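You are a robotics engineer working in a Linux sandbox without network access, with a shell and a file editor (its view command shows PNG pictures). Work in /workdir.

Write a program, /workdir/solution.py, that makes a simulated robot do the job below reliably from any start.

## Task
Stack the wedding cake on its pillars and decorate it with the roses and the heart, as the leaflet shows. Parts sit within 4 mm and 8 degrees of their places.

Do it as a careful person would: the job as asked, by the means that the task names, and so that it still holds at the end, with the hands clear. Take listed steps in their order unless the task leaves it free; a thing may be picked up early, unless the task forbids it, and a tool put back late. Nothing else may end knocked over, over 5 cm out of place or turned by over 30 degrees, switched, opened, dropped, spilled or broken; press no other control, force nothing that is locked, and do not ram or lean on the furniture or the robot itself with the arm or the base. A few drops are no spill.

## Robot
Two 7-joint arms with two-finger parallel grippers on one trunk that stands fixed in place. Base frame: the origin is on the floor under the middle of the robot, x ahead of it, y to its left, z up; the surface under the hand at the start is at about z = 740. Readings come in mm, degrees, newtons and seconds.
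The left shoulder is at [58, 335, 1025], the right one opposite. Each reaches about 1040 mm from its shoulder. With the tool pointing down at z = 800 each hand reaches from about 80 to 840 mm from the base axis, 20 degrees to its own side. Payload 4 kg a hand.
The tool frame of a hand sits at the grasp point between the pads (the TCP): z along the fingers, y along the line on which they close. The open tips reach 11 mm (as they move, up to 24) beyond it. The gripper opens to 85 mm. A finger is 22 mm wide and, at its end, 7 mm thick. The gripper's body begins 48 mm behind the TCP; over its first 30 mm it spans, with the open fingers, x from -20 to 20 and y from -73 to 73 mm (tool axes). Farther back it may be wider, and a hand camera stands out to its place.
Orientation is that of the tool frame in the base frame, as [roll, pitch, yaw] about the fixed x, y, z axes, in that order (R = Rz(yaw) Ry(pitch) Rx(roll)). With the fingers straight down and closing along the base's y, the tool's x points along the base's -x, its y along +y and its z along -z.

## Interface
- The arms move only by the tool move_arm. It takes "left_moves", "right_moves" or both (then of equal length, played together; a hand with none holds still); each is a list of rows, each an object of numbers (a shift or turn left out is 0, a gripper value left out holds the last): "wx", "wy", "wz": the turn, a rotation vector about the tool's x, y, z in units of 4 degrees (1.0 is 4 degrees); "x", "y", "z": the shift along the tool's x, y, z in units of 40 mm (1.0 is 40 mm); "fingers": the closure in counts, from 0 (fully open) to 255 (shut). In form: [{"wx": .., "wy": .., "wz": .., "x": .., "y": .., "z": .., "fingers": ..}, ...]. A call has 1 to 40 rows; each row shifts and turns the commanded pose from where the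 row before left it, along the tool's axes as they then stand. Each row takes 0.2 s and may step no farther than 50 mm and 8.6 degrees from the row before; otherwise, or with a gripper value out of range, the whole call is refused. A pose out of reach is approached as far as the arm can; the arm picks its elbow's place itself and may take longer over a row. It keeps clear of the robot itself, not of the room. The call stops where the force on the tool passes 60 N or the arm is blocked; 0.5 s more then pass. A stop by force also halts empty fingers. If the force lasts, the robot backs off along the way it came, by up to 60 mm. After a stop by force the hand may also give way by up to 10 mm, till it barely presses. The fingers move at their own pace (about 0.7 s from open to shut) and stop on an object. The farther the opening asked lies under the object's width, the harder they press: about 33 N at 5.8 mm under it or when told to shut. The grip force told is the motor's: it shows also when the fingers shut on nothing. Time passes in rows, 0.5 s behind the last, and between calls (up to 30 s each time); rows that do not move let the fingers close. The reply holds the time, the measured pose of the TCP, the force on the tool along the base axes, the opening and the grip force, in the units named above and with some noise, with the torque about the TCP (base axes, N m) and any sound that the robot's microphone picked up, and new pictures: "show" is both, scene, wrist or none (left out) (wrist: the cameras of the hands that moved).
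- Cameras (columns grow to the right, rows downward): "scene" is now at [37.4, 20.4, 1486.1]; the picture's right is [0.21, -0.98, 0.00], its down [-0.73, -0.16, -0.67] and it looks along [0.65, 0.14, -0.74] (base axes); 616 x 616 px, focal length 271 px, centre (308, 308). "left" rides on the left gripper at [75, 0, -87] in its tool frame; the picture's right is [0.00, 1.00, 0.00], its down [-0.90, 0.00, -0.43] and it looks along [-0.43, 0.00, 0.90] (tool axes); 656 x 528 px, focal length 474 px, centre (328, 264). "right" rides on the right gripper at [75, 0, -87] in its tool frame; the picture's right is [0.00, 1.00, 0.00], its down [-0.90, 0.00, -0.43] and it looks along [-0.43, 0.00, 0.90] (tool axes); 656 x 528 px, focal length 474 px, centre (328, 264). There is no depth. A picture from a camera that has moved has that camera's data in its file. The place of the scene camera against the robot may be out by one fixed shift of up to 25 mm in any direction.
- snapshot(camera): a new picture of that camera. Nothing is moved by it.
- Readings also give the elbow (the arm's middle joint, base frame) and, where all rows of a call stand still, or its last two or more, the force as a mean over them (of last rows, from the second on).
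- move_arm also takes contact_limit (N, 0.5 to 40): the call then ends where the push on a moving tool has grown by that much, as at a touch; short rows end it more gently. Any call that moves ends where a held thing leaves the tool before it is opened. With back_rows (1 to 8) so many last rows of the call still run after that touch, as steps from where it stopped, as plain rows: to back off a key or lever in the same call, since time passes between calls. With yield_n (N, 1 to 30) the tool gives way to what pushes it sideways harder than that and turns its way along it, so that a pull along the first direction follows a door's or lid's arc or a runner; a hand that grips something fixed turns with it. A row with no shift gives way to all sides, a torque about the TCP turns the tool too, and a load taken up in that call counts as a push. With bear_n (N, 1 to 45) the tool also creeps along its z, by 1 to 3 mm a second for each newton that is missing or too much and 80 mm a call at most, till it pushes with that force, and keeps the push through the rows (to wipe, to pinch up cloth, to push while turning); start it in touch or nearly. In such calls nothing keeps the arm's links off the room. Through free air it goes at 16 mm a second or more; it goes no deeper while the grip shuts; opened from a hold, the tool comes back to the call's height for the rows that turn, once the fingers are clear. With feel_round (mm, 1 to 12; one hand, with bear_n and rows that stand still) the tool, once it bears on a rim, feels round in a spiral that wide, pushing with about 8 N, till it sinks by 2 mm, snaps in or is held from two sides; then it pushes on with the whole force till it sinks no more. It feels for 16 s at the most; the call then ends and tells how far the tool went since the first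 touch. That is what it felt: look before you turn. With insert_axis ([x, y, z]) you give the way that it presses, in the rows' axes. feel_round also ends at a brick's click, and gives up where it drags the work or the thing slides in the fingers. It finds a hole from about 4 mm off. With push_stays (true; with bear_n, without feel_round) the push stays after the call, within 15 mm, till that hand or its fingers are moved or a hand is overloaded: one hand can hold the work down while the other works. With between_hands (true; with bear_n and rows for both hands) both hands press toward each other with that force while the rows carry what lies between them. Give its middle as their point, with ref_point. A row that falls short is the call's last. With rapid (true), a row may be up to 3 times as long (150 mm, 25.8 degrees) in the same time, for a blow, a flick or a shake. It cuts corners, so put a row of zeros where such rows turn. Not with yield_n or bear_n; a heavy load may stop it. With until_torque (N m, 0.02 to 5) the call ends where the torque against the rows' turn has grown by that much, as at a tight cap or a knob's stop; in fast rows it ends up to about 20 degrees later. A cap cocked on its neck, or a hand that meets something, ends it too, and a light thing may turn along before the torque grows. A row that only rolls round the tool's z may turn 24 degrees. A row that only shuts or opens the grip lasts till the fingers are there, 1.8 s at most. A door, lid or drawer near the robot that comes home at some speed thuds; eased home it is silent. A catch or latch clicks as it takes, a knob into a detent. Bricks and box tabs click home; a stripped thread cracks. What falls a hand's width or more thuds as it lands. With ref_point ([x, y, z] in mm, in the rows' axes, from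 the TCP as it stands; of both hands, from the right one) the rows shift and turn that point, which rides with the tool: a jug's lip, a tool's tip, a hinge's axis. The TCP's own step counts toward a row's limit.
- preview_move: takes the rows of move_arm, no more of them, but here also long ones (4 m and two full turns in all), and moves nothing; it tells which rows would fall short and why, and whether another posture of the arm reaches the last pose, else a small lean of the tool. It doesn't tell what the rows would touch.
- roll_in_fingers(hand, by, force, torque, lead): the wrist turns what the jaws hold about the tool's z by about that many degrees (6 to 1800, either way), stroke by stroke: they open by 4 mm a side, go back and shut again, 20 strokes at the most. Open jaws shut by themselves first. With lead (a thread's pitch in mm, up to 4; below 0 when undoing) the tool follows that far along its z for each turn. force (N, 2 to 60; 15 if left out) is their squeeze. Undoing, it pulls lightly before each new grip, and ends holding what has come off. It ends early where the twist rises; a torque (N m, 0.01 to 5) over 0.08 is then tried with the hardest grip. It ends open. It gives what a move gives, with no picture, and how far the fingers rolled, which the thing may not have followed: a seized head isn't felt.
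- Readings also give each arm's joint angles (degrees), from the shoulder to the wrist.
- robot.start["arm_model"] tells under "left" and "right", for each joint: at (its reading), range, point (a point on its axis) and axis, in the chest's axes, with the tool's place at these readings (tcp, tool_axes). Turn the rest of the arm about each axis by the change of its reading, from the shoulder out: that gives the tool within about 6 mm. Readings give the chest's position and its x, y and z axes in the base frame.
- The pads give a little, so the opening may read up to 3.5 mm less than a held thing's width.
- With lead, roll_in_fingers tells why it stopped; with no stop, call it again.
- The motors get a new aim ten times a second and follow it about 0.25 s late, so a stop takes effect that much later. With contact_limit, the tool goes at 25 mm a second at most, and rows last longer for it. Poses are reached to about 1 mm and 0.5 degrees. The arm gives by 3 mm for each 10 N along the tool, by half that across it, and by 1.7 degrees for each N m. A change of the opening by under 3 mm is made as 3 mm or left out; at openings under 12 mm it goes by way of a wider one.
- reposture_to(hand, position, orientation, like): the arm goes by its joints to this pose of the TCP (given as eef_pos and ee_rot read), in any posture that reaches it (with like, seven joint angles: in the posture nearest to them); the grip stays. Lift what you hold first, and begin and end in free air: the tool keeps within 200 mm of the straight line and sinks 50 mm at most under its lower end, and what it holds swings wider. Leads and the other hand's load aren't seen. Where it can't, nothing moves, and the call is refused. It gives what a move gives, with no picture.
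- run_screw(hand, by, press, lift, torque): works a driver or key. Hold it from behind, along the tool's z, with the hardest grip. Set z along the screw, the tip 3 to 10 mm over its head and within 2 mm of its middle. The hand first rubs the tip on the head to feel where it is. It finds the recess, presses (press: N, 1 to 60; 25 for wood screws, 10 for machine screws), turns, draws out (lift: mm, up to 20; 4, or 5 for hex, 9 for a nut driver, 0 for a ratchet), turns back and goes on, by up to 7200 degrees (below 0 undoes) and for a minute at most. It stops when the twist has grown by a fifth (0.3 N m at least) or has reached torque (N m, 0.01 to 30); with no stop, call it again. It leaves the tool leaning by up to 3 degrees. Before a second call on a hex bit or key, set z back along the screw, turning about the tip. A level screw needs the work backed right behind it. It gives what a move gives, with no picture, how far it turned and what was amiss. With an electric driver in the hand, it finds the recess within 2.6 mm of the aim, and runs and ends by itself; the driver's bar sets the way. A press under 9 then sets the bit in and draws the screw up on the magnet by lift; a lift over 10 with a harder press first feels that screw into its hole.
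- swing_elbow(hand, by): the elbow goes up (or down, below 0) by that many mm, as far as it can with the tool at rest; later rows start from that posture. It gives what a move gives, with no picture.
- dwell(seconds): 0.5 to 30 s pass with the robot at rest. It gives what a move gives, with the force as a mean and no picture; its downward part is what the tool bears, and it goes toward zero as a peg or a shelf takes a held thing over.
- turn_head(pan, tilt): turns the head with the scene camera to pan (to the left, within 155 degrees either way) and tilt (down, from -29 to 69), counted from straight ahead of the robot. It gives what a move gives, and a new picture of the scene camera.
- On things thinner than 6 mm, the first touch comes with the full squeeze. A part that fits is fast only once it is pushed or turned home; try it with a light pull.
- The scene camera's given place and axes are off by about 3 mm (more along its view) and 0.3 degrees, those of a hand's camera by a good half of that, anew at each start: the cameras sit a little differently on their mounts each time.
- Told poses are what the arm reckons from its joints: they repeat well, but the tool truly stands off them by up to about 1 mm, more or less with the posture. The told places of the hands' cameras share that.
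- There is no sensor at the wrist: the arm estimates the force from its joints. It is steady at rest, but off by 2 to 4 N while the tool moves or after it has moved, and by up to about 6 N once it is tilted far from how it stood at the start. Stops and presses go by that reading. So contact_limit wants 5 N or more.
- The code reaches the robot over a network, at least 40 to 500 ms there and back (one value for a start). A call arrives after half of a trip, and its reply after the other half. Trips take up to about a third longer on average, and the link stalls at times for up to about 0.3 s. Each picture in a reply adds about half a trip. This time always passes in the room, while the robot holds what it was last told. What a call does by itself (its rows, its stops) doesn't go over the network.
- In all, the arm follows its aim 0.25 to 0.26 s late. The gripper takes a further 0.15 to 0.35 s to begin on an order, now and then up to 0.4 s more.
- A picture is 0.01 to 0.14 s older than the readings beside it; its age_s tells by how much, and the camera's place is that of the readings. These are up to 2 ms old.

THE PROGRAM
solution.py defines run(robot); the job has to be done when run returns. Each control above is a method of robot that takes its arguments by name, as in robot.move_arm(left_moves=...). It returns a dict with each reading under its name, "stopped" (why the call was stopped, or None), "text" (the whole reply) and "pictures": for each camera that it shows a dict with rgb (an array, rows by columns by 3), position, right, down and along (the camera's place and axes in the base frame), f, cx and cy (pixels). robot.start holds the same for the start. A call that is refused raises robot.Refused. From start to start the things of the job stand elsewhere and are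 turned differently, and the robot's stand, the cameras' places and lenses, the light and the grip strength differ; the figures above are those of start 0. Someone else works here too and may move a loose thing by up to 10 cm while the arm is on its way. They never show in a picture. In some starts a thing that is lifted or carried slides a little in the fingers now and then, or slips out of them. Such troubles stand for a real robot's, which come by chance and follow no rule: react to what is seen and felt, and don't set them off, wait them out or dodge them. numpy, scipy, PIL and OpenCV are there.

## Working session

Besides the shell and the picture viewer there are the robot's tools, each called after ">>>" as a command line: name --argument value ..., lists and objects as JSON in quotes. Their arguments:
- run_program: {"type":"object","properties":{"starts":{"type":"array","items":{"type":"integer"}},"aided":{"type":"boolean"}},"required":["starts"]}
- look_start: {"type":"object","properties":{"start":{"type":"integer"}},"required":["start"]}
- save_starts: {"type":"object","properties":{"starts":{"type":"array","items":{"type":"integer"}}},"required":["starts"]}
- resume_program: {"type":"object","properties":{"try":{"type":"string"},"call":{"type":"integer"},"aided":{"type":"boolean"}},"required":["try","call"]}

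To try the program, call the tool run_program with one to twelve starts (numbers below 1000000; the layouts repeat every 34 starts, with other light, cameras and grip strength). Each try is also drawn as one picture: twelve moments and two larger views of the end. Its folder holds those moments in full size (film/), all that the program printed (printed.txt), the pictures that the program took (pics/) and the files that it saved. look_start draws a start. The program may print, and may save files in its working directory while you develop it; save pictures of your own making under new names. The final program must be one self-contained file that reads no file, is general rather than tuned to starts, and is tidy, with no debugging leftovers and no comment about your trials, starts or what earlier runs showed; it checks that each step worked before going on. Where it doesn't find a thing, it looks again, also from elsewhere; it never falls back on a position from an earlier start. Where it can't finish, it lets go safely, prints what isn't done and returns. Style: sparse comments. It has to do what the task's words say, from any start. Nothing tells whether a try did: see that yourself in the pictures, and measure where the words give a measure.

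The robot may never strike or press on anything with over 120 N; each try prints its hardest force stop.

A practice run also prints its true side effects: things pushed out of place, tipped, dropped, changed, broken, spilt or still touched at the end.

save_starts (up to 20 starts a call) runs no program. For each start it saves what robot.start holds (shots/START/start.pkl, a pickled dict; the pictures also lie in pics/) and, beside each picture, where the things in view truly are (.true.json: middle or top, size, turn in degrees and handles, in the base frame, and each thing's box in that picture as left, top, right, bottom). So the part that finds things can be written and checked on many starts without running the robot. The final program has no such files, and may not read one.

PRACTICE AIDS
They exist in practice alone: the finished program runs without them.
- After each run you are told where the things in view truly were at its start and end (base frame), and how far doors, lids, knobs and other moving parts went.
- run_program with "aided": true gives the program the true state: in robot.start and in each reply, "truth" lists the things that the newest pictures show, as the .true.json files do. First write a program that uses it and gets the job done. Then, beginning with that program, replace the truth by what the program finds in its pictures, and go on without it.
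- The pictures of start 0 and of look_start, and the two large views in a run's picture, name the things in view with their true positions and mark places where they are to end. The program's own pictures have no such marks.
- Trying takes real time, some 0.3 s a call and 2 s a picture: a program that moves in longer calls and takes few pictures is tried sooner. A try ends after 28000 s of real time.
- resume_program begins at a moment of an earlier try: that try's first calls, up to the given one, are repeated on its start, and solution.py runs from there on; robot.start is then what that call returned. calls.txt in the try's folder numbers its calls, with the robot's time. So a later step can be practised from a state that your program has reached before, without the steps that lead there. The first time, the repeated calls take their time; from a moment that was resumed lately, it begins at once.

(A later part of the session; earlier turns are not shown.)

View /workdir/start0/pics/000_scene.png

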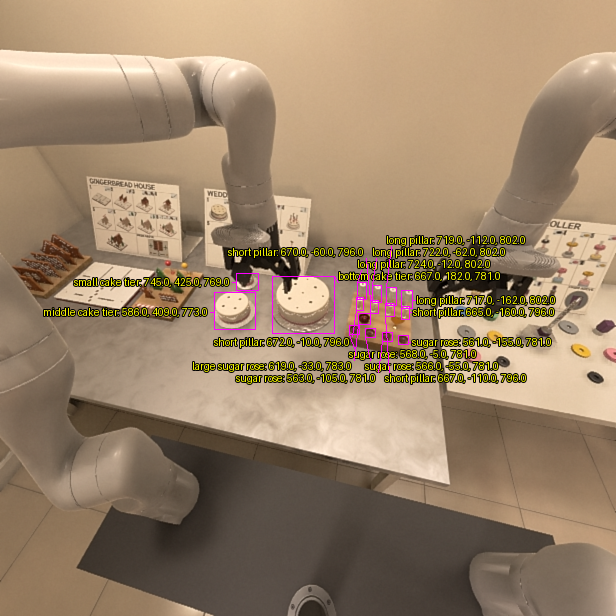

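>>> run_program --starts '[13,14,15,16,17,18,19,34,35,36,37,38]' --aided true

```text
start 13: the program ran to its end; ended at 326 s after 287 calls; force stops 0; side effects: none; picture: runs/021_start13/film.png
truly, at the start (base frame, mm): bottom cake tier middle [587.0, 195.0, 781.0], turned -95.0 degrees; middle cake tier middle [540.0, 441.0, 773.0], turned -77.0 degrees; small cake tier middle [708.0, 383.0, 769.0], turned -105.0 degrees; long pillar middle [648.0, -13.0, 802.0], turned -71.0 degrees; short pillar middle [599.0, -30.0, 796.0], turned -71.0 degrees; sugar rose middle [501.0, -65.0, 781.0], turned -71.0 degrees; long pillar middle [665.0, -60.0, 802.0], turned -71.0 degrees; short pillar middle [616.0, -78.0, 796.0], turned -71.0 degrees; sugar rose middle [518.0, -112.0, 781.0], turned -71.0 degrees; long pillar middle [682.0, -107.0, 802.0], turned -71.0 degrees; short pillar middle [633.0, -125.0, 796.0], turned -71.0 degrees; sugar rose middle [534.0, -159.0, 781.0], turned -71.0 degrees; long pillar middle [698.0, -155.0, 802.0], turned -71.0 degrees; short pillar middle [649.0, -172.0, 796.0], turned -71.0 degrees; sugar rose middle [551.0, -207.0, 781.0], turned -71.0 degrees; large sugar rose middle [559.0, -71.0, 783.0], turned -71.0 degrees
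truly, at the end (base frame, mm): bottom cake tier middle [587.0, 195.0, 781.0], turned -95.0 degrees; middle cake tier middle [540.0, 441.0, 773.0], turned -77.0 degrees; small cake tier middle [708.0, 383.0, 769.0], turned -105.0 degrees; long pillar middle [619.0, 156.0, 843.0], turned -99.0 degrees; short pillar middle [599.0, -31.0, 796.0], turned -71.0 degrees; sugar rose middle [656.0, 189.0, 821.0], turned -44.0 degrees; long pillar middle [625.0, 227.0, 843.0], turned -69.0 degrees; short pillar middle [616.0, -78.0, 796.0], turned -71.0 degrees; sugar rose middle [581.0, 125.0, 821.0], turned -50.0 degrees; long pillar middle [549.0, 162.0, 843.0], turned -96.0 degrees; short pillar middle [632.0, -125.0, 796.0], turned -71.0 degrees; sugar rose middle [593.0, 264.0, 821.0], turned -32.0 degrees; long pillar middle [560.0, 234.0, 832.0], turned -92.0 degrees; short pillar middle [649.0, -172.0, 796.0], turned -71.0 degrees; sugar rose middle [517.0, 200.0, 821.0], turned -52.0 degrees; large sugar rose middle [586.0, 194.0, 823.0], turned -80.0 degrees
Stopped: the long pillar does not go into its hole. Not done: the long pillars, the middle tier, the short pillars, the small tier, the heart.
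insert bottom tier -36,36

start 14: the program ran to its end; ended at 611 s after 458 calls; force stops 0; side effects: none; picture: runs/021_start14/film.png
truly, at the start (base frame, mm): bottom cake tier middle [664.0, 180.0, 781.0], turned -91.0 degrees; middle cake tier middle [585.0, 425.0, 773.0], turned -74.0 degrees; small cake tier middle [740.0, 399.0, 769.0], turned -83.0 degrees; long pillar middle [714.0, -46.0, 802.0], turned -97.0 degrees; short pillar middle [663.0, -40.0, 796.0], turned -97.0 degrees; sugar rose middle [559.0, -28.0, 781.0], turned -97.0 degrees; long pillar middle [708.0, -96.0, 802.0], turned -97.0 degrees; short pillar middle [657.0, -90.0, 796.0], turned -97.0 degrees; sugar rose middle [554.0, -77.0, 781.0], turned -97.0 degrees; long pillar middle [702.0, -146.0, 802.0], turned -97.0 degrees; short pillar middle [651.0, -139.0, 796.0], turned -97.0 degrees; sugar rose middle [548.0, -127.0, 781.0], turned -97.0 degrees; long pillar middle [696.0, -195.0, 802.0], turned -97.0 degrees; short pillar middle [645.0, -189.0, 796.0], turned -97.0 degrees; sugar rose middle [542.0, -177.0, 781.0], turned -97.0 degrees; large sugar rose middle [608.0, -59.0, 783.0], turned -97.0 degrees
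truly, at the end (base frame, mm): bottom cake tier middle [664.0, 180.0, 781.0], turned -91.0 degrees; middle cake tier middle [665.0, 180.0, 920.0], turned -90.0 degrees; small cake tier middle [665.0, 180.0, 1027.0], turned -91.0 degrees; sugar rose middle [662.0, 110.0, 821.0], turned -71.0 degrees; long pillar middle [627.0, 145.0, 842.0], turned -95.0 degrees; short pillar middle [643.0, 201.0, 967.0], turned -114.0 degrees; sugar rose middle [665.0, 250.0, 821.0], turned -55.0 degrees; long pillar middle [628.0, 216.0, 842.0], turned -80.0 degrees; short pillar middle [644.0, 160.0, 967.0], turned -86.0 degrees; sugar rose middle [594.0, 182.0, 821.0], turned -66.0 degrees; large sugar rose middle [664.0, 180.0, 823.0], turned -77.0 degrees; heart topper middle [665.0, 180.0, 1071.0], turned -91.0 degrees; spacer ring middle [580.0, -465.0, 745.0], turned -90.0 degrees; ribbed ring middle [580.0, -375.0, 747.0], turned -90.0 degrees
insert small tier 0,0

start 15: the program ran to its end; ended at 634 s after 454 calls; force stops 0; side effects: none; picture: runs/021_start15/film.png
truly, at the start (base frame, mm): bottom cake tier middle [678.0, 189.0, 781.0], turned -86.0 degrees; middle cake tier middle [526.0, 445.0, 773.0], turned -88.0 degrees; small cake tier middle [662.0, 452.0, 769.0], turned -100.0 degrees; long pillar middle [608.0, -30.0, 802.0], turned -101.0 degrees; short pillar middle [557.0, -20.0, 796.0], turned -101.0 degrees; sugar rose middle [454.0, 0.0, 781.0], turned -101.0 degrees; long pillar middle [598.0, -79.0, 802.0], turned -101.0 degrees; short pillar middle [547.0, -69.0, 796.0], turned -101.0 degrees; sugar rose middle [445.0, -50.0, 781.0], turned -101.0 degrees; long pillar middle [589.0, -128.0, 802.0], turned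 -101.0 degrees; short pillar middle [538.0, -118.0, 796.0], turned -101.0 degrees; sugar rose middle [436.0, -99.0, 781.0], turned -101.0 degrees; long pillar middle [579.0, -177.0, 802.0], turned -101.0 degrees; short pillar middle [528.0, -167.0, 796.0], turned -101.0 degrees; sugar rose middle [426.0, -148.0, 781.0], turned -101.0 degrees; large sugar rose middle [501.0, -35.0, 783.0], turned -101.0 degrees
truly, at the end (base frame, mm): bottom cake tier middle [678.0, 189.0, 781.0], turned -86.0 degrees; middle cake tier middle [679.0, 189.0, 920.0], turned -86.0 degrees; small cake tier middle [679.0, 188.0, 1027.0], turned -87.0 degrees; sugar rose middle [684.0, 118.0, 821.0], turned -69.0 degrees; long pillar middle [645.0, 150.0, 842.0], turned -88.0 degrees; short pillar middle [656.0, 208.0, 967.0], turned -112.0 degrees; sugar rose middle [674.0, 258.0, 821.0], turned -52.0 degrees; long pillar middle [639.0, 222.0, 842.0], turned -79.0 degrees; short pillar middle [659.0, 166.0, 967.0], turned -84.0 degrees; sugar rose middle [609.0, 183.0, 821.0], turned -63.0 degrees; large sugar rose middle [679.0, 188.0, 823.0], turned -77.0 degrees; heart topper middle [680.0, 188.0, 1071.0], turned -87.0 degrees; spacer ring middle [580.0, -465.0, 745.0], turned -90.0 degrees; ribbed ring middle [580.0, -375.0, 747.0], turned -90.0 degrees
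insert small tier 0,0

start 16: the program ran to its end; ended at 653 s after 467 calls; force stops 0; side effects: none; picture: runs/021_start16/film.png
truly, at the start (base frame, mm): bottom cake tier middle [592.0, 196.0, 781.0], turned -93.0 degrees; middle cake tier middle [580.0, 445.0, 773.0], turned -101.0 degrees; small cake tier middle [730.0, 385.0, 769.0], turned -90.0 degrees; long pillar middle [539.0, 21.0, 802.0], turned -70.0 degrees; short pillar middle [490.0, 4.0, 796.0], turned -70.0 degrees; sugar rose middle [392.0, -32.0, 781.0], turned -70.0 degrees; long pillar middle [556.0, -26.0, 802.0], turned -70.0 degrees; short pillar middle [507.0, -43.0, 796.0], turned -70.0 degrees; sugar rose middle [409.0, -79.0, 781.0], turned -70.0 degrees; long pillar middle [573.0, -73.0, 802.0], turned -70.0 degrees; short pillar middle [524.0, -90.0, 796.0], turned -70.0 degrees; sugar rose middle [426.0, -126.0, 781.0], turned -70.0 degrees; long pillar middle [590.0, -120.0, 802.0], turned -70.0 degrees; short pillar middle [541.0, -137.0, 796.0], turned -70.0 degrees; sugar rose middle [443.0, -173.0, 781.0], turned -70.0 degrees; large sugar rose middle [450.0, -38.0, 783.0], turned -70.0 degrees
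truly, at the end (base frame, mm): bottom cake tier middle [592.0, 196.0, 781.0], turned -93.0 degrees; middle cake tier middle [592.0, 195.0, 920.0], turned -92.0 degrees; small cake tier middle [591.0, 194.0, 1027.0], turned -92.0 degrees; short pillar middle [611.0, 173.0, 967.0], turned -51.0 degrees; long pillar middle [554.0, 162.0, 842.0], turned -94.0 degrees; sugar rose middle [589.0, 126.0, 821.0], turned -42.0 degrees; long pillar middle [557.0, 233.0, 842.0], turned -91.0 degrees; short pillar middle [572.0, 216.0, 967.0], turned -41.0 degrees; sugar rose middle [595.0, 265.0, 821.0], turned -25.0 degrees; short pillar middle [570.0, 175.0, 967.0], turned -85.0 degrees; sugar rose middle [523.0, 198.0, 821.0], turned -52.0 degrees; heart topper middle [591.0, 194.0, 1071.0], turned -93.0 degrees; spacer ring middle [580.0, -465.0, 745.0], turned -90.0 degrees; ribbed ring middle [580.0, -375.0, 747.0], turned -90.0 degrees
insert small tier 0,0

start 17: the program ran to its end; ended at 561 s after 450 calls; force stops 0; side effects: none; picture: runs/021_start17/film.png
truly, at the start (base frame, mm): bottom cake tier middle [649.0, 180.0, 781.0], turned -84.0 degrees; middle cake tier middle [544.0, 418.0, 773.0], turned -109.0 degrees; small cake tier middle [731.0, 432.0, 769.0], turned -80.0 degrees; long pillar middle [663.0, -1.0, 802.0], turned -85.0 degrees; short pillar middle [611.0, -6.0, 796.0], turned -85.0 degrees; sugar rose middle [508.0, -14.0, 781.0], turned -85.0 degrees; long pillar middle [667.0, -51.0, 802.0], turned -85.0 degrees; short pillar middle [615.0, -55.0, 796.0], turned -85.0 degrees; sugar rose middle [512.0, -64.0, 781.0], turned -85.0 degrees; long pillar middle [672.0, -101.0, 802.0], turned -85.0 degrees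; short pillar middle [620.0, -105.0, 796.0], turned -85.0 degrees; sugar rose middle [516.0, -114.0, 781.0], turned -85.0 degrees; long pillar middle [676.0, -150.0, 802.0], turned -85.0 degrees; short pillar middle [624.0, -155.0, 796.0], turned -85.0 degrees; sugar rose middle [520.0, -164.0, 781.0], turned -85.0 degrees; large sugar rose middle [561.0, -35.0, 783.0], turned -85.0 degrees
truly, at the end (base frame, mm): bottom cake tier middle [649.0, 180.0, 781.0], turned -84.0 degrees; middle cake tier middle [649.0, 180.0, 920.0], turned -85.0 degrees; small cake tier middle [651.0, 180.0, 1027.0], turned -85.0 degrees; sugar rose middle [656.0, 111.0, 821.0], turned -63.0 degrees; long pillar middle [616.0, 142.0, 842.0], turned -84.0 degrees; short pillar middle [627.0, 198.0, 967.0], turned -115.0 degrees; sugar rose middle [642.0, 250.0, 821.0], turned -46.0 degrees; long pillar middle [610.0, 213.0, 842.0], turned -88.0 degrees; short pillar middle [630.0, 158.0, 967.0], turned -84.0 degrees; sugar rose middle [579.0, 173.0, 821.0], turned -54.0 degrees; large sugar rose middle [649.0, 180.0, 823.0], turned -77.0 degrees; heart topper middle [651.0, 180.0, 1071.0], turned -85.0 degrees; spacer ring middle [580.0, -465.0, 745.0], turned -90.0 degrees; ribbed ring middle [580.0, -375.0, 747.0], turned -90.0 degrees
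insert small tier 0,0

start 18: the program ran to its end; ended at 367 s after 300 calls; force stops 0; side effects: none; picture: runs/021_start18/film.png
truly, at the start (base frame, mm): bottom cake tier middle [609.0, 189.0, 781.0], turned -82.0 degrees; middle cake tier middle [489.0, 416.0, 773.0], turned -101.0 degrees; small cake tier middle [667.0, 444.0, 769.0], turned -61.0 degrees; long pillar middle [607.0, -38.0, 802.0], turned -106.0 degrees; short pillar middle [557.0, -24.0, 796.0], turned -106.0 degrees; sugar rose middle [457.0, 5.0, 781.0], turned -106.0 degrees; long pillar middle [593.0, -86.0, 802.0], turned -106.0 degrees; short pillar middle [543.0, -72.0, 796.0], turned -106.0 degrees; sugar rose middle [443.0, -43.0, 781.0], turned -106.0 degrees; long pillar middle [579.0, -134.0, 802.0], turned -106.0 degrees; short pillar middle [529.0, -120.0, 796.0], turned -106.0 degrees; sugar rose middle [429.0, -91.0, 781.0], turned -106.0 degrees; long pillar middle [565.0, -182.0, 802.0], turned -106.0 degrees; short pillar middle [515.0, -168.0, 796.0], turned -106.0 degrees; sugar rose middle [415.0, -139.0, 781.0], turned -106.0 degrees; large sugar rose middle [500.0, -33.0, 783.0], turned -106.0 degrees
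truly, at the end (base frame, mm): bottom cake tier middle [609.0, 189.0, 781.0], turned -82.0 degrees; middle cake tier middle [534.0, 386.0, 773.0], turned -104.0 degrees; small cake tier middle [667.0, 444.0, 769.0], turned -61.0 degrees; long pillar middle [649.0, 158.0, 843.0], turned -88.0 degrees; short pillar middle [557.0, -24.0, 796.0], turned -106.0 degrees; sugar rose middle [540.0, 180.0, 821.0], turned -84.0 degrees; long pillar middle [578.0, 149.0, 843.0], turned -86.0 degrees; short pillar middle [543.0, -72.0, 796.0], turned -106.0 degrees; sugar rose middle [600.0, 259.0, 821.0], turned -124.0 degrees; long pillar middle [569.0, 221.0, 843.0], turned -89.0 degrees; short pillar middle [529.0, -120.0, 796.0], turned -106.0 degrees; sugar rose middle [619.0, 121.0, 821.0], turned -139.0 degrees; long pillar middle [639.0, 230.0, 843.0], turned -82.0 degrees; short pillar middle [515.0, -168.0, 796.0], turned -106.0 degrees; sugar rose middle [679.0, 199.0, 821.0], turned -126.0 degrees; large sugar rose middle [609.0, 190.0, 823.0], turned -81.0 degrees
Stopped: the middle tier is not to be seen on its pillars. Not done: the middle tier, the short pillars, the small tier, the heart.
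sits middle tier

start 19: the program ran to its end; ended at 567 s after 457 calls; force stops 0; side effects: none; picture: runs/021_start19/film.png
truly, at the start (base frame, mm): bottom cake tier middle [661.0, 170.0, 781.0], turned -87.0 degrees; middle cake tier middle [564.0, 434.0, 773.0], turned -89.0 degrees; small cake tier middle [713.0, 400.0, 769.0], turned -99.0 degrees; long pillar middle [695.0, -46.0, 802.0], turned -97.0 degrees; short pillar middle [643.0, -40.0, 796.0], turned -97.0 degrees; sugar rose middle [540.0, -28.0, 781.0], turned -97.0 degrees; long pillar middle [689.0, -96.0, 802.0], turned -97.0 degrees; short pillar middle [637.0, -90.0, 796.0], turned -97.0 degrees; sugar rose middle [534.0, -78.0, 781.0], turned -97.0 degrees; long pillar middle [683.0, -145.0, 802.0], turned -97.0 degrees; short pillar middle [632.0, -139.0, 796.0], turned -97.0 degrees; sugar rose middle [528.0, -128.0, 781.0], turned -97.0 degrees; long pillar middle [678.0, -195.0, 802.0], turned -97.0 degrees; short pillar middle [626.0, -189.0, 796.0], turned -97.0 degrees; sugar rose middle [523.0, -177.0, 781.0], turned -97.0 degrees; large sugar rose middle [589.0, -59.0, 783.0], turned -97.0 degrees
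truly, at the end (base frame, mm): bottom cake tier middle [661.0, 170.0, 781.0], turned -87.0 degrees; middle cake tier middle [662.0, 170.0, 920.0], turned -87.0 degrees; small cake tier middle [663.0, 171.0, 1027.0], turned -88.0 degrees; sugar rose middle [666.0, 99.0, 821.0], turned -70.0 degrees; long pillar middle [627.0, 132.0, 842.0], turned -89.0 degrees; short pillar middle [640.0, 190.0, 967.0], turned -115.0 degrees; sugar rose middle [657.0, 240.0, 821.0], turned -54.0 degrees; long pillar middle [623.0, 204.0, 842.0], turned -87.0 degrees; short pillar middle [642.0, 149.0, 967.0], turned -88.0 degrees; sugar rose middle [591.0, 166.0, 821.0], turned -66.0 degrees; heart topper middle [662.0, 171.0, 1071.0], turned -87.0 degrees; spacer ring middle [580.0, -465.0, 745.0], turned -90.0 degrees; ribbed ring middle [580.0, -375.0, 747.0], turned -90.0 degrees
insert small tier 0,0

start 34: the program ran to its end; ended at 665 s after 458 calls; force stops 0; side effects: none; picture: runs/021_start34/film.png
truly, at the start (base frame, mm): bottom cake tier middle [667.0, 183.0, 781.0], turned -91.0 degrees; middle cake tier middle [586.0, 410.0, 773.0], turned -91.0 degrees; small cake tier middle [745.0, 425.0, 769.0], turned -95.0 degrees; long pillar middle [724.0, -12.0, 802.0], turned -93.0 degrees; short pillar middle [672.0, -10.0, 796.0], turned -93.0 degrees; sugar rose middle [568.0, -5.0, 781.0], turned -93.0 degrees; long pillar middle [722.0, -62.0, 802.0], turned -93.0 degrees; short pillar middle [670.0, -60.0, 796.0], turned -93.0 degrees; sugar rose middle [566.0, -55.0, 781.0], turned -93.0 degrees; long pillar middle [719.0, -112.0, 802.0], turned -93.0 degrees; short pillar middle [667.0, -110.0, 796.0], turned -93.0 degrees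; sugar rose middle [564.0, -105.0, 781.0], turned -93.0 degrees; long pillar middle [717.0, -162.0, 802.0], turned -93.0 degrees; short pillar middle [665.0, -160.0, 796.0], turned -93.0 degrees; sugar rose middle [561.0, -155.0, 781.0], turned -93.0 degrees; large sugar rose middle [619.0, -32.0, 783.0], turned -93.0 degrees
truly, at the end (base frame, mm): bottom cake tier middle [667.0, 183.0, 781.0], turned -91.0 degrees; middle cake tier middle [667.0, 184.0, 920.0], turned -91.0 degrees; small cake tier middle [667.0, 184.0, 1027.0], turned -93.0 degrees; sugar rose middle [666.0, 113.0, 821.0], turned -69.0 degrees; long pillar middle [630.0, 148.0, 842.0], turned -93.0 degrees; short pillar middle [646.0, 205.0, 967.0], turned -116.0 degrees; sugar rose middle [668.0, 253.0, 821.0], turned -51.0 degrees; long pillar middle [631.0, 220.0, 842.0], turned -90.0 degrees; short pillar middle [646.0, 164.0, 967.0], turned -86.0 degrees; sugar rose middle [597.0, 185.0, 821.0], turned -63.0 degrees; heart topper middle [666.0, 185.0, 1071.0], turned -92.0 degrees; spacer ring middle [580.0, -465.0, 745.0], turned -90.0 degrees; ribbed ring middle [580.0, -375.0, 747.0], turned -90.0 degrees
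insert small tier 0,0

start 35: the program ran to its end; ended at 676 s after 473 calls; force stops 0; side effects: none; picture: runs/021_start35/film.png
truly, at the start (base frame, mm): bottom cake tier middle [641.0, 198.0, 781.0], turned -97.0 degrees; middle cake tier middle [572.0, 417.0, 773.0], turned -88.0 degrees; small cake tier middle [736.0, 405.0, 769.0], turned -71.0 degrees; long pillar middle [667.0, -27.0, 802.0], turned -102.0 degrees; short pillar middle [616.0, -17.0, 796.0], turned -102.0 degrees; sugar rose middle [514.0, 4.0, 781.0], turned -102.0 degrees; long pillar middle [657.0, -76.0, 802.0], turned -102.0 degrees; short pillar middle [606.0, -66.0, 796.0], turned -102.0 degrees; sugar rose middle [504.0, -45.0, 781.0], turned -102.0 degrees; long pillar middle [647.0, -125.0, 802.0], turned -102.0 degrees; short pillar middle [596.0, -115.0, 796.0], turned -102.0 degrees; sugar rose middle [494.0, -94.0, 781.0], turned -102.0 degrees; long pillar middle [637.0, -174.0, 802.0], turned -102.0 degrees; short pillar middle [586.0, -164.0, 796.0], turned -102.0 degrees; sugar rose middle [484.0, -143.0, 781.0], turned -102.0 degrees; large sugar rose middle [560.0, -31.0, 783.0], turned -102.0 degrees
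truly, at the end (base frame, mm): bottom cake tier middle [641.0, 198.0, 781.0], turned -97.0 degrees; middle cake tier middle [640.0, 197.0, 920.0], turned -98.0 degrees; small cake tier middle [641.0, 197.0, 1027.0], turned -99.0 degrees; sugar rose middle [571.0, 207.0, 821.0], turned -80.0 degrees; long pillar middle [601.0, 166.0, 842.0], turned -88.0 degrees; long pillar middle [610.0, 238.0, 842.0], turned -98.0 degrees; short pillar middle [622.0, 220.0, 967.0], turned -114.0 degrees; sugar rose middle [632.0, 128.0, 821.0], turned -138.0 degrees; short pillar middle [617.0, 179.0, 967.0], turned -85.0 degrees; heart topper middle [641.0, 196.0, 1071.0], turned -98.0 degrees; spacer ring middle [580.0, -465.0, 745.0], turned -90.0 degrees; ribbed ring middle [580.0, -375.0, 747.0], turned -90.0 degrees
insert small tier 0,0

start 36: the program ran to its end; ended at 24 s after 24 calls; force stops 0; side effects: none; picture: runs/021_start36/film.png
truly, at the start (base frame, mm): bottom cake tier middle [615.0, 196.0, 781.0], turned -88.0 degrees; middle cake tier middle [579.0, 436.0, 773.0], turned -111.0 degrees; small cake tier middle [734.0, 411.0, 769.0], turned -79.0 degrees; long pillar middle [718.0, 5.0, 802.0], turned -97.0 degrees; short pillar middle [666.0, 11.0, 796.0], turned -97.0 degrees; sugar rose middle [563.0, 24.0, 781.0], turned -97.0 degrees; long pillar middle [712.0, -44.0, 802.0], turned -97.0 degrees; short pillar middle [660.0, -38.0, 796.0], turned -97.0 degrees; sugar rose middle [557.0, -26.0, 781.0], turned -97.0 degrees; long pillar middle [706.0, -94.0, 802.0], turned -97.0 degrees; short pillar middle [654.0, -88.0, 796.0], turned -97.0 degrees; sugar rose middle [551.0, -76.0, 781.0], turned -97.0 degrees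; long pillar middle [700.0, -144.0, 802.0], turned -97.0 degrees; short pillar middle [648.0, -138.0, 796.0], turned -97.0 degrees; sugar rose middle [545.0, -125.0, 781.0], turned -97.0 degrees; large sugar rose middle [612.0, -7.0, 783.0], turned -97.0 degrees
truly, at the end (base frame, mm): bottom cake tier middle [615.0, 196.0, 781.0], turned -88.0 degrees; middle cake tier middle [579.0, 436.0, 773.0], turned -111.0 degrees; small cake tier middle [734.0, 411.0, 769.0], turned -79.0 degrees; long pillar middle [718.0, 5.0, 802.0], turned -97.0 degrees; short pillar middle [666.0, 11.0, 796.0], turned -97.0 degrees; sugar rose middle [563.0, 24.0, 781.0], turned -97.0 degrees; long pillar middle [712.0, -44.0, 802.0], turned -97.0 degrees; short pillar middle [660.0, -38.0, 796.0], turned -97.0 degrees; sugar rose middle [557.0, -26.0, 781.0], turned -97.0 degrees; long pillar middle [706.0, -94.0, 802.0], turned -97.0 degrees; short pillar middle [654.0, -88.0, 796.0], turned -97.0 degrees; sugar rose middle [551.0, -76.0, 781.0], turned -97.0 degrees; long pillar middle [700.0, -144.0, 802.0], turned -97.0 degrees; short pillar middle [648.0, -138.0, 796.0], turned -97.0 degrees; sugar rose middle [545.0, -125.0, 781.0], turned -97.0 degrees; large sugar rose middle [612.0, -7.0, 783.0], turned -97.0 degrees
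Stopped: there is no free way for the left hand. Not done: finding the tiers and the rack, the large rose, the small roses, the long pillars, the middle tier, the short pillars, the small tier, the heart.

start 37: the program ran to its end; ended at 728 s after 467 calls; force stops 0; side effects: none; picture: runs/021_start37/film.png
truly, at the start (base frame, mm): bottom cake tier middle [595.0, 175.0, 781.0], turned -86.0 degrees; middle cake tier middle [516.0, 426.0, 773.0], turned -66.0 degrees; small cake tier middle [699.0, 428.0, 769.0], turned -67.0 degrees; long pillar middle [674.0, -12.0, 802.0], turned -90.0 degrees; short pillar middle [622.0, -12.0, 796.0], turned -90.0 degrees; sugar rose middle [518.0, -11.0, 781.0], turned -90.0 degrees; long pillar middle [674.0, -62.0, 802.0], turned -90.0 degrees; short pillar middle [622.0, -62.0, 796.0], turned -90.0 degrees; sugar rose middle [518.0, -61.0, 781.0], turned -90.0 degrees; long pillar middle [673.0, -112.0, 802.0], turned -90.0 degrees; short pillar middle [621.0, -112.0, 796.0], turned -90.0 degrees; sugar rose middle [517.0, -111.0, 781.0], turned -90.0 degrees; long pillar middle [673.0, -162.0, 802.0], turned -90.0 degrees; short pillar middle [621.0, -162.0, 796.0], turned -90.0 degrees; sugar rose middle [517.0, -161.0, 781.0], turned -90.0 degrees; large sugar rose middle [570.0, -36.0, 783.0], turned -90.0 degrees
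truly, at the end (base frame, mm): bottom cake tier middle [595.0, 175.0, 781.0], turned -86.0 degrees; middle cake tier middle [596.0, 176.0, 920.0], turned -86.0 degrees; small cake tier middle [597.0, 176.0, 1027.0], turned -85.0 degrees; sugar rose middle [599.0, 106.0, 821.0], turned -65.0 degrees; long pillar middle [561.0, 137.0, 842.0], turned -99.0 degrees; short pillar middle [574.0, 195.0, 967.0], turned -115.0 degrees; sugar rose middle [591.0, 246.0, 821.0], turned -55.0 degrees; long pillar middle [557.0, 210.0, 842.0], turned -96.0 degrees; short pillar middle [577.0, 154.0, 967.0], turned -91.0 degrees; sugar rose middle [526.0, 171.0, 821.0], turned -61.0 degrees; heart topper middle [596.0, 176.0, 1071.0], turned -86.0 degrees; spacer ring middle [580.0, -465.0, 745.0], turned -90.0 degrees; ribbed ring middle [580.0, -375.0, 747.0], turned -90.0 degrees
insert small tier 0,0

start 38: the program ran to its end; ended at 623 s after 452 calls; force stops 0; side effects: none; picture: runs/021_start38/film.png
truly, at the start (base frame, mm): bottom cake tier middle [663.0, 198.0, 781.0], turned -85.0 degrees; middle cake tier middle [525.0, 434.0, 773.0], turned -92.0 degrees; small cake tier middle [706.0, 383.0, 769.0], turned -97.0 degrees; long pillar middle [636.0, -42.0, 802.0], turned -111.0 degrees; short pillar middle [587.0, -23.0, 796.0], turned -111.0 degrees; sugar rose middle [490.0, 14.0, 781.0], turned -111.0 degrees; long pillar middle [618.0, -89.0, 802.0], turned -111.0 degrees; short pillar middle [569.0, -70.0, 796.0], turned -111.0 degrees; sugar rose middle [472.0, -33.0, 781.0], turned -111.0 degrees; long pillar middle [600.0, -135.0, 802.0], turned -111.0 degrees; short pillar middle [551.0, -117.0, 796.0], turned -111.0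 degrees; sugar rose middle [454.0, -80.0, 781.0], turned -111.0 degrees; long pillar middle [582.0, -182.0, 802.0], turned -111.0 degrees; short pillar middle [533.0, -163.0, 796.0], turned -111.0 degrees; sugar rose middle [436.0, -126.0, 781.0], turned -111.0 degrees; large sugar rose middle [530.0, -28.0, 783.0], turned -111.0 degrees
truly, at the end (base frame, mm): bottom cake tier middle [663.0, 198.0, 781.0], turned -85.0 degrees; middle cake tier middle [664.0, 199.0, 920.0], turned -85.0 degrees; small cake tier middle [664.0, 198.0, 1027.0], turned -86.0 degrees; sugar rose middle [593.0, 191.0, 821.0], turned -88.0 degrees; long pillar middle [629.0, 159.0, 842.0], turned -84.0 degrees; sugar rose middle [657.0, 267.0, 821.0], turned -125.0 degrees; long pillar middle [625.0, 231.0, 842.0], turned -92.0 degrees; short pillar middle [642.0, 217.0, 967.0], turned -115.0 degrees; sugar rose middle [668.0, 127.0, 821.0], turned -139.0 degrees; short pillar middle [645.0, 176.0, 967.0], turned -82.0 degrees; heart topper middle [664.0, 198.0, 1071.0], turned -86.0 degrees; spacer ring middle [580.0, -465.0, 745.0], turned -90.0 degrees; ribbed ring middle [580.0, -375.0, 747.0], turned -90.0 degrees
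insert small tier 0,0
```

```bash
cd /workdir; python3 dev/summ.py runs/021_start* 2>&1 | cut -c1-190
```

```text
# runs/021_start13
    | [c17 t16] mount [ 0.2 -2.6  1. ] [-2.8  2.5 -1.5]
   insert bottom tier 0,-70 | [c113 t117] STOP stopped in row 4 (left hand): touch F [1.2, 0.5, -0.6] w 2
  SLIDE take long pillar [ 9.5 -1.6 40.1] | [c258 t296]    hand long pillar [ 9.5 -1.6 40.1] tilt 4 yaw -84.0 at [671.0, -153.0, 889.0] w 14.8 21.0
  SLIDE insert bottom tier -36,36 [ 9.5 -1.6 40.1] | [c261 t300]    hand long pillar [10.4 -1.  41.2] tilt 5 yaw -82.0 at [465.0, 235.0, 914.0] w 14.8 20.0
  SLIDE insert bottom tier -36,36 [ 9.5 -1.6 40.1] | [c264 t302]    hand long pillar [13.2 -1.3 38.5] tilt 13 yaw -81.0 at [554.0, 232.0, 869.0] w 14.8 20.2
  ERR insert bottom tier -36,36 | [c264 t302]  upd bottom tier grrrr [584.2 193.9 739.7] -4.2 err [-2.8 -1.1  1.7] yaw 0.8
   insert bottom tier -36,36 | [c265 t303] STOP stopped in row 4 (left hand): touch F [1.5, 0.7, 1.3] w 14
   insert bottom tier -36,36 | [c266 t304] STOP stopped in row 4 (left hand): touch F [1.7, 2.5, 0.8] w 14
  SLIDE insert bottom tier -36,36 [ 9.5 -1.6 40.1] | [c270 t307]    hand long pillar [13.  -0.6 37. ] tilt 15 yaw -81.0 at [460.0, 237.0, 914.0] w 14.8 20.4
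  SLIDE insert bottom tier -36,36 [ 9.5 -1.6 40.1] | [c273 t309]    hand long pillar [15.4 -1.2 33.8] tilt 22 yaw -81.0 at [550.0, 233.0, 871.0] w 14.4 20.5
   insert bottom tier -36,36 | [c274 t311] STOP stopped in row 5 (left hand): touch F [0.5, 1.3, 1.2] w 14
   insert bottom tier -36,36 | [c275 t312] STOP stopped in row 4 (left hand): touch F [0.8, 2.2, 2.0] w 14
  SLIDE insert bottom tier -36,36 [ 9.5 -1.6 40.1] | [c279 t316]    hand long pillar [15.3 -1.  32.9] tilt 25 yaw -81.0 at [458.0, 236.0, 917.0] w 14.4 20.0
  SLIDE insert bottom tier -36,36 [ 9.5 -1.6 40.1] | [c282 t318]    hand long pillar [15.7 -1.9 32.8] tilt 26 yaw -81.0 at [549.0, 232.0, 871.0] w 14.4 20.3
   insert bottom tier -36,36 | [c283 t319] STOP stopped in row 5 (left hand): touch F [0.6, 1.7, 2.2] w 14
   insert bottom tier -36,36 | [c284 t321] STOP stopped in row 4 (left hand): touch F [0.8, 0.4, 0.7] w 14
   insert bottom tier -36,36 | [c287 t326] cpu 5.619007138
# runs/021_start14
    | [c17 t17] mount [ 2.2  0.8 -0.3] [ 0.4 -0.  -0.1]
  TILT [c285 t367]    hand middle cake tier [-2.  15.3 50.5] tilt 4 yaw -78.0 at [447.0, 362.0, 784.0] w 85.1 0.0
  TILT [c290 t384]    hand middle cake tier [-0.5 15.3 50.4] tilt 3 yaw -91.0 at [663.0, 180.0, 930.0] w 85.1 0.2
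   [c303 t406]  upd middle tier ggddddggdddd [664.6 180.1 887.1] -0.3 err [-0.4  0.1  0.1] yaw -0.3 tilt 0.1
   [c432 t577]  upd small tier ggdgd [666.  180.6 997.8] -0.8 err [ 1.   0.6 -0.2] yaw 0.2 tilt 0.8
   insert small tier 0,0 | [c458 t611] cpu 10.921831206999999
# runs/021_start15
    | [c17 t19] mount [-2.3  0.3  2.4] [ 2.1 -0.3  0. ]
   [c299 t417]  upd middle tier ggddddggdddd [679.3 188.6 887.1] 4.3 err [ 0.3 -0.4  0.1] yaw 0.3 tilt 0.2
   [c428 t598]  upd small tier ggdgd [679.7 188.3 998.2] 3.7 err [0.7 0.3 0.2] yaw 0.7 tilt 0.6
   insert small tier 0,0 | [c454 t634] cpu 9.612015548
# runs/021_start16
    | [c17 t18] mount [ 0.   1.  -0.1] [ 1.3  0.5 -0.4]
  MOVED c74 take rose rack [491.3 -76.8 740.1] [495.1 -69.2 740. ]
  ERR take rose | [c74 t83]  upd rack rr [495.1 -69.2 740. ] 24.2 err [1.9 5.7]
  MOVED c81 take rose rack [495.1 -69.2 740. ] [491.5 -77.1 740.1]
  TILT [c294 t396]    hand middle cake tier [-2.  15.  50.3] tilt 2 yaw -104.0 at [379.0, 392.0, 783.0] w 85.2 0.0
  TILT [c299 t414]    hand middle cake tier [-2.5 15.1 49.6] tilt 5 yaw -93.0 at [590.0, 195.0, 929.0] w 85.2 0.1
   [c312 t436]  upd middle tier ggddddggdddd [591.9 194.1 888.1] -2.6 err [-0.1 -0.9  1.1] yaw -0.6 tilt 0.1
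   [c441 t616]  upd small tier ggdgd [591.1 193.9 999.1] -2.4 err [ 0.1 -1.1  1.1] yaw -0.4 tilt 0.3
   insert small tier 0,0 | [c467 t653] cpu 9.979824610000001
# runs/021_start17
    | [c17 t17] mount [ 0.1 -1.3  0.7] [1.1 0.8 0. ]
  TILT [c278 t330]    hand middle cake tier [-1.  14.3 49. ] tilt 2 yaw -109.0 at [543.0, 418.0, 784.0] w 85.1 0.7
   [c295 t367]  upd middle tier ggddddggdddd [649.2 180.  886.1] 5.5 err [ 0.2  0.  -0.9] yaw 0.5 tilt 0.1
   [c424 t529]  upd small tier ggdgd [651.3 181.  997.1] 5.3 err [ 0.3  1.  -0.9] yaw 0.3 tilt 0.8
   insert small tier 0,0 | [c450 t561] cpu 9.109735716000001
# runs/021_start18
    | [c17 t15] mount [1.5 0.7 0.4] [ 1.5 -0.1  0.1]
  SLIDE insert bottom tier 0,0 [-0.9  0.6 29.4] | [c60 t58]    hand large sugar rose [-1.9 -0.2 27.2] tilt 1 yaw -81.0 at [520.0, 198.0, 904.0] w 33.1 15.9
  SLIDE insert bottom tier 0,0 [-0.9  0.6 29.4] | [c63 t60]    hand large sugar rose [-2.4 -0.2 27.2] tilt 1 yaw -81.0 at [610.0, 189.0, 857.0] w 33.1 15.8
  TILT [c279 t326]    hand middle cake tier [51.  21.8 63.8] tilt 2 yaw -104.0 at [534.0, 387.0, 770.0] w 85.1 0.1
  ERR sits middle tier | [c298 t365]  upd middle tier  [608.7 189.3 887.1] 7.7 err [  74.7 -196.7  147.1] yaw 21.7
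   sits middle tier | [c300 t367] cpu 5.916467654
# runs/021_start19
    | [c17 t15] mount [0.6 0.4 0.5] [ 1.5 -2.9 -0.7]
  TILT [c285 t340]    hand middle cake tier [-1.4 14.6 49.6] tilt 5 yaw -90.0 at [444.0, 343.0, 783.0] w 85.3 0.9
   [c302 t376]  upd middle tier ggddddggdddd [661.8 170.7 886.7] 3.0 err [-0.2  0.7 -0.3] yaw 0.0 tilt 0.1
   [c431 t535]  upd small tier ggdgd [662.7 172.2 997.9] 2.5 err [-0.3  1.2 -0.1] yaw 0.5 tilt 0.7
   insert small tier 0,0 | [c457 t567] cpu 11.499661714
# runs/021_start34
    | [c17 t20] mount [1.4 0.4 0.1] [ 2.2 -0.3 -0.5]
  TILT [c285 t396]    hand middle cake tier [-0.8 15.6 51.3] tilt 4 yaw -93.0 at [452.0, 384.0, 783.0] w 85.1 0.1
   [c303 t438]  upd middle tier ggddddggdddd [666.7 184.7 887.4] -1.2 err [-0.3  0.7  0.4] yaw -0.2 tilt 0.1
   stack_small | [c413 t596] STOP stopped in row 1 (left hand): the held thing left the tool; the commanded pose is now the measured one F [0.5, 0.3, 1.0] w 75.2
   [c432 t628]  upd small tier ggdgd [667.1 185.4 998.2] -2.6 err [0.1 1.4 0.2] yaw 0.4 tilt 0.6
   insert small tier 0,0 | [c458 t665] cpu 10.639975443
# runs/021_start35
    | [c17 t19] mount [-0.5 -2.3 -1.4] [ 0.4 -0.1  0.2]
  TILT [c297 t410]    hand middle cake tier [-2.4 14.7 48.6] tilt 5 yaw -91.0 at [424.0, 385.0, 784.0] w 85.2 0.1
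  TILT [c302 t428]    hand middle cake tier [-3.4 16.2 49.7] tilt 4 yaw -98.0 at [639.0, 197.0, 930.0] w 85.2 0.1
   [c315 t451]  upd middle tier gggddddgggdddd [640.5 196.3 886.9] -8.0 err [ 0.5 -0.7 -0.1] yaw 0.0 tilt 0.2
   [c447 t640]  upd small tier ggdgd [641.3 196.6 998.3] -8.3 err [ 0.3 -0.4  0.3] yaw 0.7 tilt 0.8
   insert small tier 0,0 | [c473 t676] cpu 9.724823527
# runs/021_start36
    | [c17 t19] mount [ 2.9 -0.3 -1.6] [ 1.3  0.1 -0.1]
    | [c18 t19] preview: left hand would fall short: row 1 (row 1: joint 1 at its end (1 is at the shoulder); short by 75.0 mm and 20.0 degrees; another pos
    | [c19 t19] preview: left hand would fall short: row 2 (row 2: joint 1 at its end (1 is at the shoulder); short by 79.0 mm and 22.0 degrees; another pos
    | [c20 t19] preview: left hand would fall short: row 2, 3 (row 2: joint 1 at its end (1 is at the shoulder); short by 60.0 mm and 16.0 degrees; another 
    | [c21 t19] preview: left hand would fall short: row 2, 3 (row 2: joint 1 at its end (1 is at the shoulder); short by 60.0 mm and 16.0 degrees; another 
    | [c22 t19] preview: left hand would fall short: row 2, 3 (row 2: joint 1 at its end (1 is at the shoulder); short by 98.0 mm and 27.0 degrees; another 
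    | [c24 t24] cpu 1.053076891
# runs/021_start37
    | [c17 t21] mount [-0.3  0.7  1.1] [ 0.5 -3.5 -0.2]
  TILT [c294 t438]    hand middle cake tier [ 2.8 15.3 50.3] tilt 3 yaw -68.0 at [377.0, 375.0, 784.0] w 85.3 0.0
   [c312 t481]  upd middle tier ggddddggdddd [595.3 176.5 885.3] 3.6 err [-0.7  0.5 -1.7] yaw -0.4 tilt 0.3
  ERR take short pillar | [c325 t502]  upd rack dddd [592.9 -86.1 739.1] -0.7 err [-2.7  0.6]
  ERR stack_small | [c417 t640]  upd small tier gd [694.2 426.3 740. ] 22.2 err [-4.8 -1.7  0. ] yaw -0.8
   stack_small | [c422 t652] STOP stopped in row 1 (left hand): the held thing left the tool; the commanded pose is now the measured one F [2.1, 0.5, 0.2] w 75.6
  TILT [c431 t672]    hand small cake tier [-8.1  0.4 -7.8] tilt 5 yaw -87.0 at [599.0, 175.0, 1038.0] w 75.3 0.8
   [c441 t687]  upd small tier ggdgd [596.3 176.4 996.5] 4.3 err [-0.7  0.4 -1.5] yaw -0.7 tilt 0.6
  ERR insert small tier 0,0 | [c457 t712]  upd small tier g [594.3 175.5 998. ] 4.3 err [-2.7 -0.5  0. ] yaw -0.7
   insert small tier 0,0 | [c467 t728] cpu 10.820475316000001
# runs/021_start38
    | [c17 t19] mount [-2.2  1.8  0.8] [-1.2 -1.8  0.2]
   [c298 t410]  upd middle tier ggddddggdddd [663.8 198.6 887. ] 4.7 err [-0.2 -0.4  0. ] yaw -0.3 tilt 0.3
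   [c426 t587]  upd small tier ggdgd [664.4 198.7 998. ] 4.1 err [ 0.4  0.7 -0. ] yaw 0.1 tilt 0.6
   insert small tier 0,0 | [c452 t623] cpu 9.335808743
```

```bash
cd /workdir; grep -n "c24[0-9]\|c25[0-9]\|c26[0-9]" runs/021_start13/dev.txt | cut -c1-200; sed -n 245,270p runs/021_start13/calls.txt | cut -c1-200; echo; grep -n "c26[0-9]\|c27[0-9]\|c28[0-9]\|c29[0-9]" runs/021_start18/dev.txt | cut -c1-200; grep "c5[0-9]\|c6[0-9]" runs/021_start18/dev.txt | cut -c1-200; cat runs/021_start36/dev.txt | cut -c1-330; grep -n "c41[0-9]\|c42[0-9]" runs/021_start37/dev.txt | cut -c1-200
```

```text
104:[c240 t270]    hand long pillar [ 3.3 -1.4 28.7] tilt 1 yaw -97.0 at [549.0, 160.0, 883.0] w 14.8 20.7
105:[c240 t270]  upd bottom tier grrrrdd [586.2 194.8 740.2] -4.2 err [-0.8 -0.2  0.2] yaw 0.8 
106:[c245 t279] == take long pillar
107:[c248 t282]  upd rack ddddddd [ 598.7 -110.3  740.5] 19.8 err [-0.8  0.1] 
108:[c251 t284]  upd rack  [ 598.7 -110.3  740.5] 19.8 err [-0.8  0.1] 
109:[c258 t296]    hand long pillar [ 9.5 -1.6 40.1] tilt 4 yaw -84.0 at [671.0, -153.0, 889.0] w 14.8 21.0
110:[c258 t296]  upd rack dd [ 597.7 -110.4  739.9] 19.9 err [-1.8 -0.1] 
111:[c258 t296] == insert bottom tier -36,36 
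112:[c261 t300]    hand long pillar [10.4 -1.  41.2] tilt 5 yaw -82.0 at [465.0, 235.0, 914.0] w 14.8 20.0
113:[c261 t300]  upd bottom tier gggrrrrr [586.6 195.  740. ] -4.4 err [-0.4  0.  -0. ] yaw 0.6 
114:[c264 t302]    hand long pillar [13.2 -1.3 38.5] tilt 13 yaw -81.0 at [554.0, 232.0, 869.0] w 14.8 20.2
115:[c264 t302]  upd bottom tier grrrr [584.2 193.9 739.7] -4.2 err [-2.8 -1.1  1.7] yaw 0.8 
116:[c265 t303] STOP stopped in row 4 (left hand): the force on the tool changed by as much as was asked; the commanded pose now li F [1.5, 0.7, 1.3] w 14.8
117:[c266 t304] STOP stopped in row 4 (left hand): the force on the tool changed by as much as was asked; the commanded pose now li F [1.7, 2.5, 0.8] w 14.8
245 279.2 s snapshot
246 279.4 s preview_move
247 281.7 s move_arm
248 281.8 s snapshot
249 281.9 s preview_move
250 284.3 s move_arm
251 284.3 s snapshot
252 289.1 s move_arm
253 290.7 s move_arm
254 291.8 s move_arm
255 294.0 s move_arm
256 294.1 s preview_move
257 295.6 s move_arm
258 295.7 s snapshot
259 295.8 s preview_move
260 299.5 s move_arm
261 299.5 s snapshot
262 299.7 s preview_move
263 301.5 s move_arm
264 301.5 s snapshot
265 302.9 s move_arm
266 304.2 s move_arm
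267 305.6 s move_arm
268 305.6 s preview_move
269 307.4 s move_arm
270 307.5 s snapshot

116:[c263 t299]  upd bottom tier grrrr [608.7 189.3 740.1] 7.7 err [-0.3  0.3  0.1] yaw -0.3 
117:[c266 t302]  upd middle tier ggdddd [489.1 415.6 740. ] -11.3 err [ 0.1 -0.4 -0. ] yaw -0.3 
118:[c266 t302] == carry_middle  
119:[c279 t326]    hand middle cake tier [51.  21.8 63.8] tilt 2 yaw -104.0 at [534.0, 387.0, 770.0] w 85.1 0.1
120:[c281 t329]    hand middle cake tier [51.4 14.1 70.2] tilt 0 yaw -104.0 at [534.0, 386.0, 772.0] w 85.1 0.0
121:[c292 t359] == sits middle tier 
122:[c298 t365]  upd middle tier  [608.7 189.3 887.1] 7.7 err [  74.7 -196.7  147.1] yaw 21.7 
[c50 t46]  upd rack rrr [510.8 -88.5 740. ] -16.2 err [-0.2  0.1] 
[c57 t55]    hand large sugar rose [-0.9  0.6 29.4] tilt 0 yaw -106.0 at [474.0, -18.0, 875.0] w 33.7 15.9
[c57 t55]  upd rack drrr [510.5 -88.8 740. ] -16.3 err [-0.5 -0.2] 
[c57 t55] == insert bottom tier 0,0 
[c60 t58]    hand large sugar rose [-1.9 -0.2 27.2] tilt 1 yaw -81.0 at [520.0, 198.0, 904.0] w 33.1 15.9
[c60 t58]  upd bottom tier ggdddd [608.8 188.9 739.8] 7.5 err [-0.2 -0.1 -0.2] yaw -0.5 
[c63 t60]    hand large sugar rose [-2.4 -0.2 27.2] tilt 1 yaw -81.0 at [610.0, 189.0, 857.0] w 33.1 15.8
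[c63 t60]  upd bottom tier ddddddd [608.8 189.2 739.9] 7.6 err [-0.2  0.2 -0.1] yaw -0.4 
[c68 t67] == take rose
[c2 t3]  upd bottom tier gddddddddd [618.6 196.5 739.6] 1.7 err [ 3.6  0.5 -0.4] yaw -0.3 
[c5 t5]  upd bottom tier gddddddddd [619.3 195.3 739.7] 1.7 err [ 4.3 -0.7 -0.3] yaw -0.3 
[c8 t8]  upd bottom tier ddddddddd [619.  195.9 738.3] 1.7 err [ 4.  -0.1 -1.7] yaw -0.3 
[c11 t11]  upd bottom tier gddddddddd [619.4 195.6 740.3] 1.7 err [ 4.4 -0.4  0.3] yaw -0.3 
[c14 t16]  upd bottom tier ddddddddd [617.6 199.2 739.7] 1.7 err [ 2.6  3.2 -0.3] yaw -0.3 
[c17 t19]  upd bottom tier ddddddddd [618.6 197.6 739.3] 1.8 err [ 3.6  1.6 -0.7] yaw -0.2 
[c17 t19] mount [ 2.9 -0.3 -1.6] [ 1.3  0.1 -0.1]
[c18 t19] preview: left hand would fall short: row 1 (row 1: joint 1 at its end (1 is at the shoulder); short by 75.0 mm and 20.0 degrees; another posture of the arm reaches the last pose)
[c19 t19] preview: left hand would fall short: row 2 (row 2: joint 1 at its end (1 is at the shoulder); short by 79.0 mm and 22.0 degrees; another posture of the arm reaches the last pose)
[c20 t19] preview: left hand would fall short: row 2, 3 (row 2: joint 1 at its end (1 is at the shoulder); short by 60.0 mm and 16.0 degrees; another posture of the arm reaches the last pose)
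[c21 t19] preview: left hand would fall short: row 2, 3 (row 2: joint 1 at its end (1 is at the shoulder); short by 60.0 mm and 16.0 degrees; another posture of the arm reaches the last pose)
[c22 t19] preview: left hand would fall short: row 2, 3 (row 2: joint 1 at its end (1 is at the shoulder); short by 98.0 mm and 27.0 degrees; another posture of the arm reaches the last pose)
[c24 t24] cpu 1.053076891
166:[c411 t633]  upd middle tier gg [594.6 175.9 887. ] 3.4 err [-1.4 -0.1  0. ] yaw -0.6 
167:[c414 t637]  upd small tier gd [696.9 427.4 740. ] 22.5 err [-2.1 -0.6 -0. ] yaw -0.5 
168:[c417 t640]  upd small tier gd [694.2 426.3 740. ] 22.2 err [-4.8 -1.7  0. ] yaw -0.8 
169:[c422 t652] STOP stopped in row 1 (left hand): the held thing left the tool; the commanded pose is now the measured one F [2.1, 0.5, 0.2] w 75.6
170:[c424 t654]    hand small cake tier [-10.1   0.8  -7.6] tilt 0 yaw -68.0 at [700.0, 428.0, 769.0] w 75.3 1.3
171:[c426 t657]    hand small cake tier [-9.5  0.7 -8.9] tilt 0 yaw -68.0 at [699.0, 428.0, 790.0] w 75.3 0.8
```

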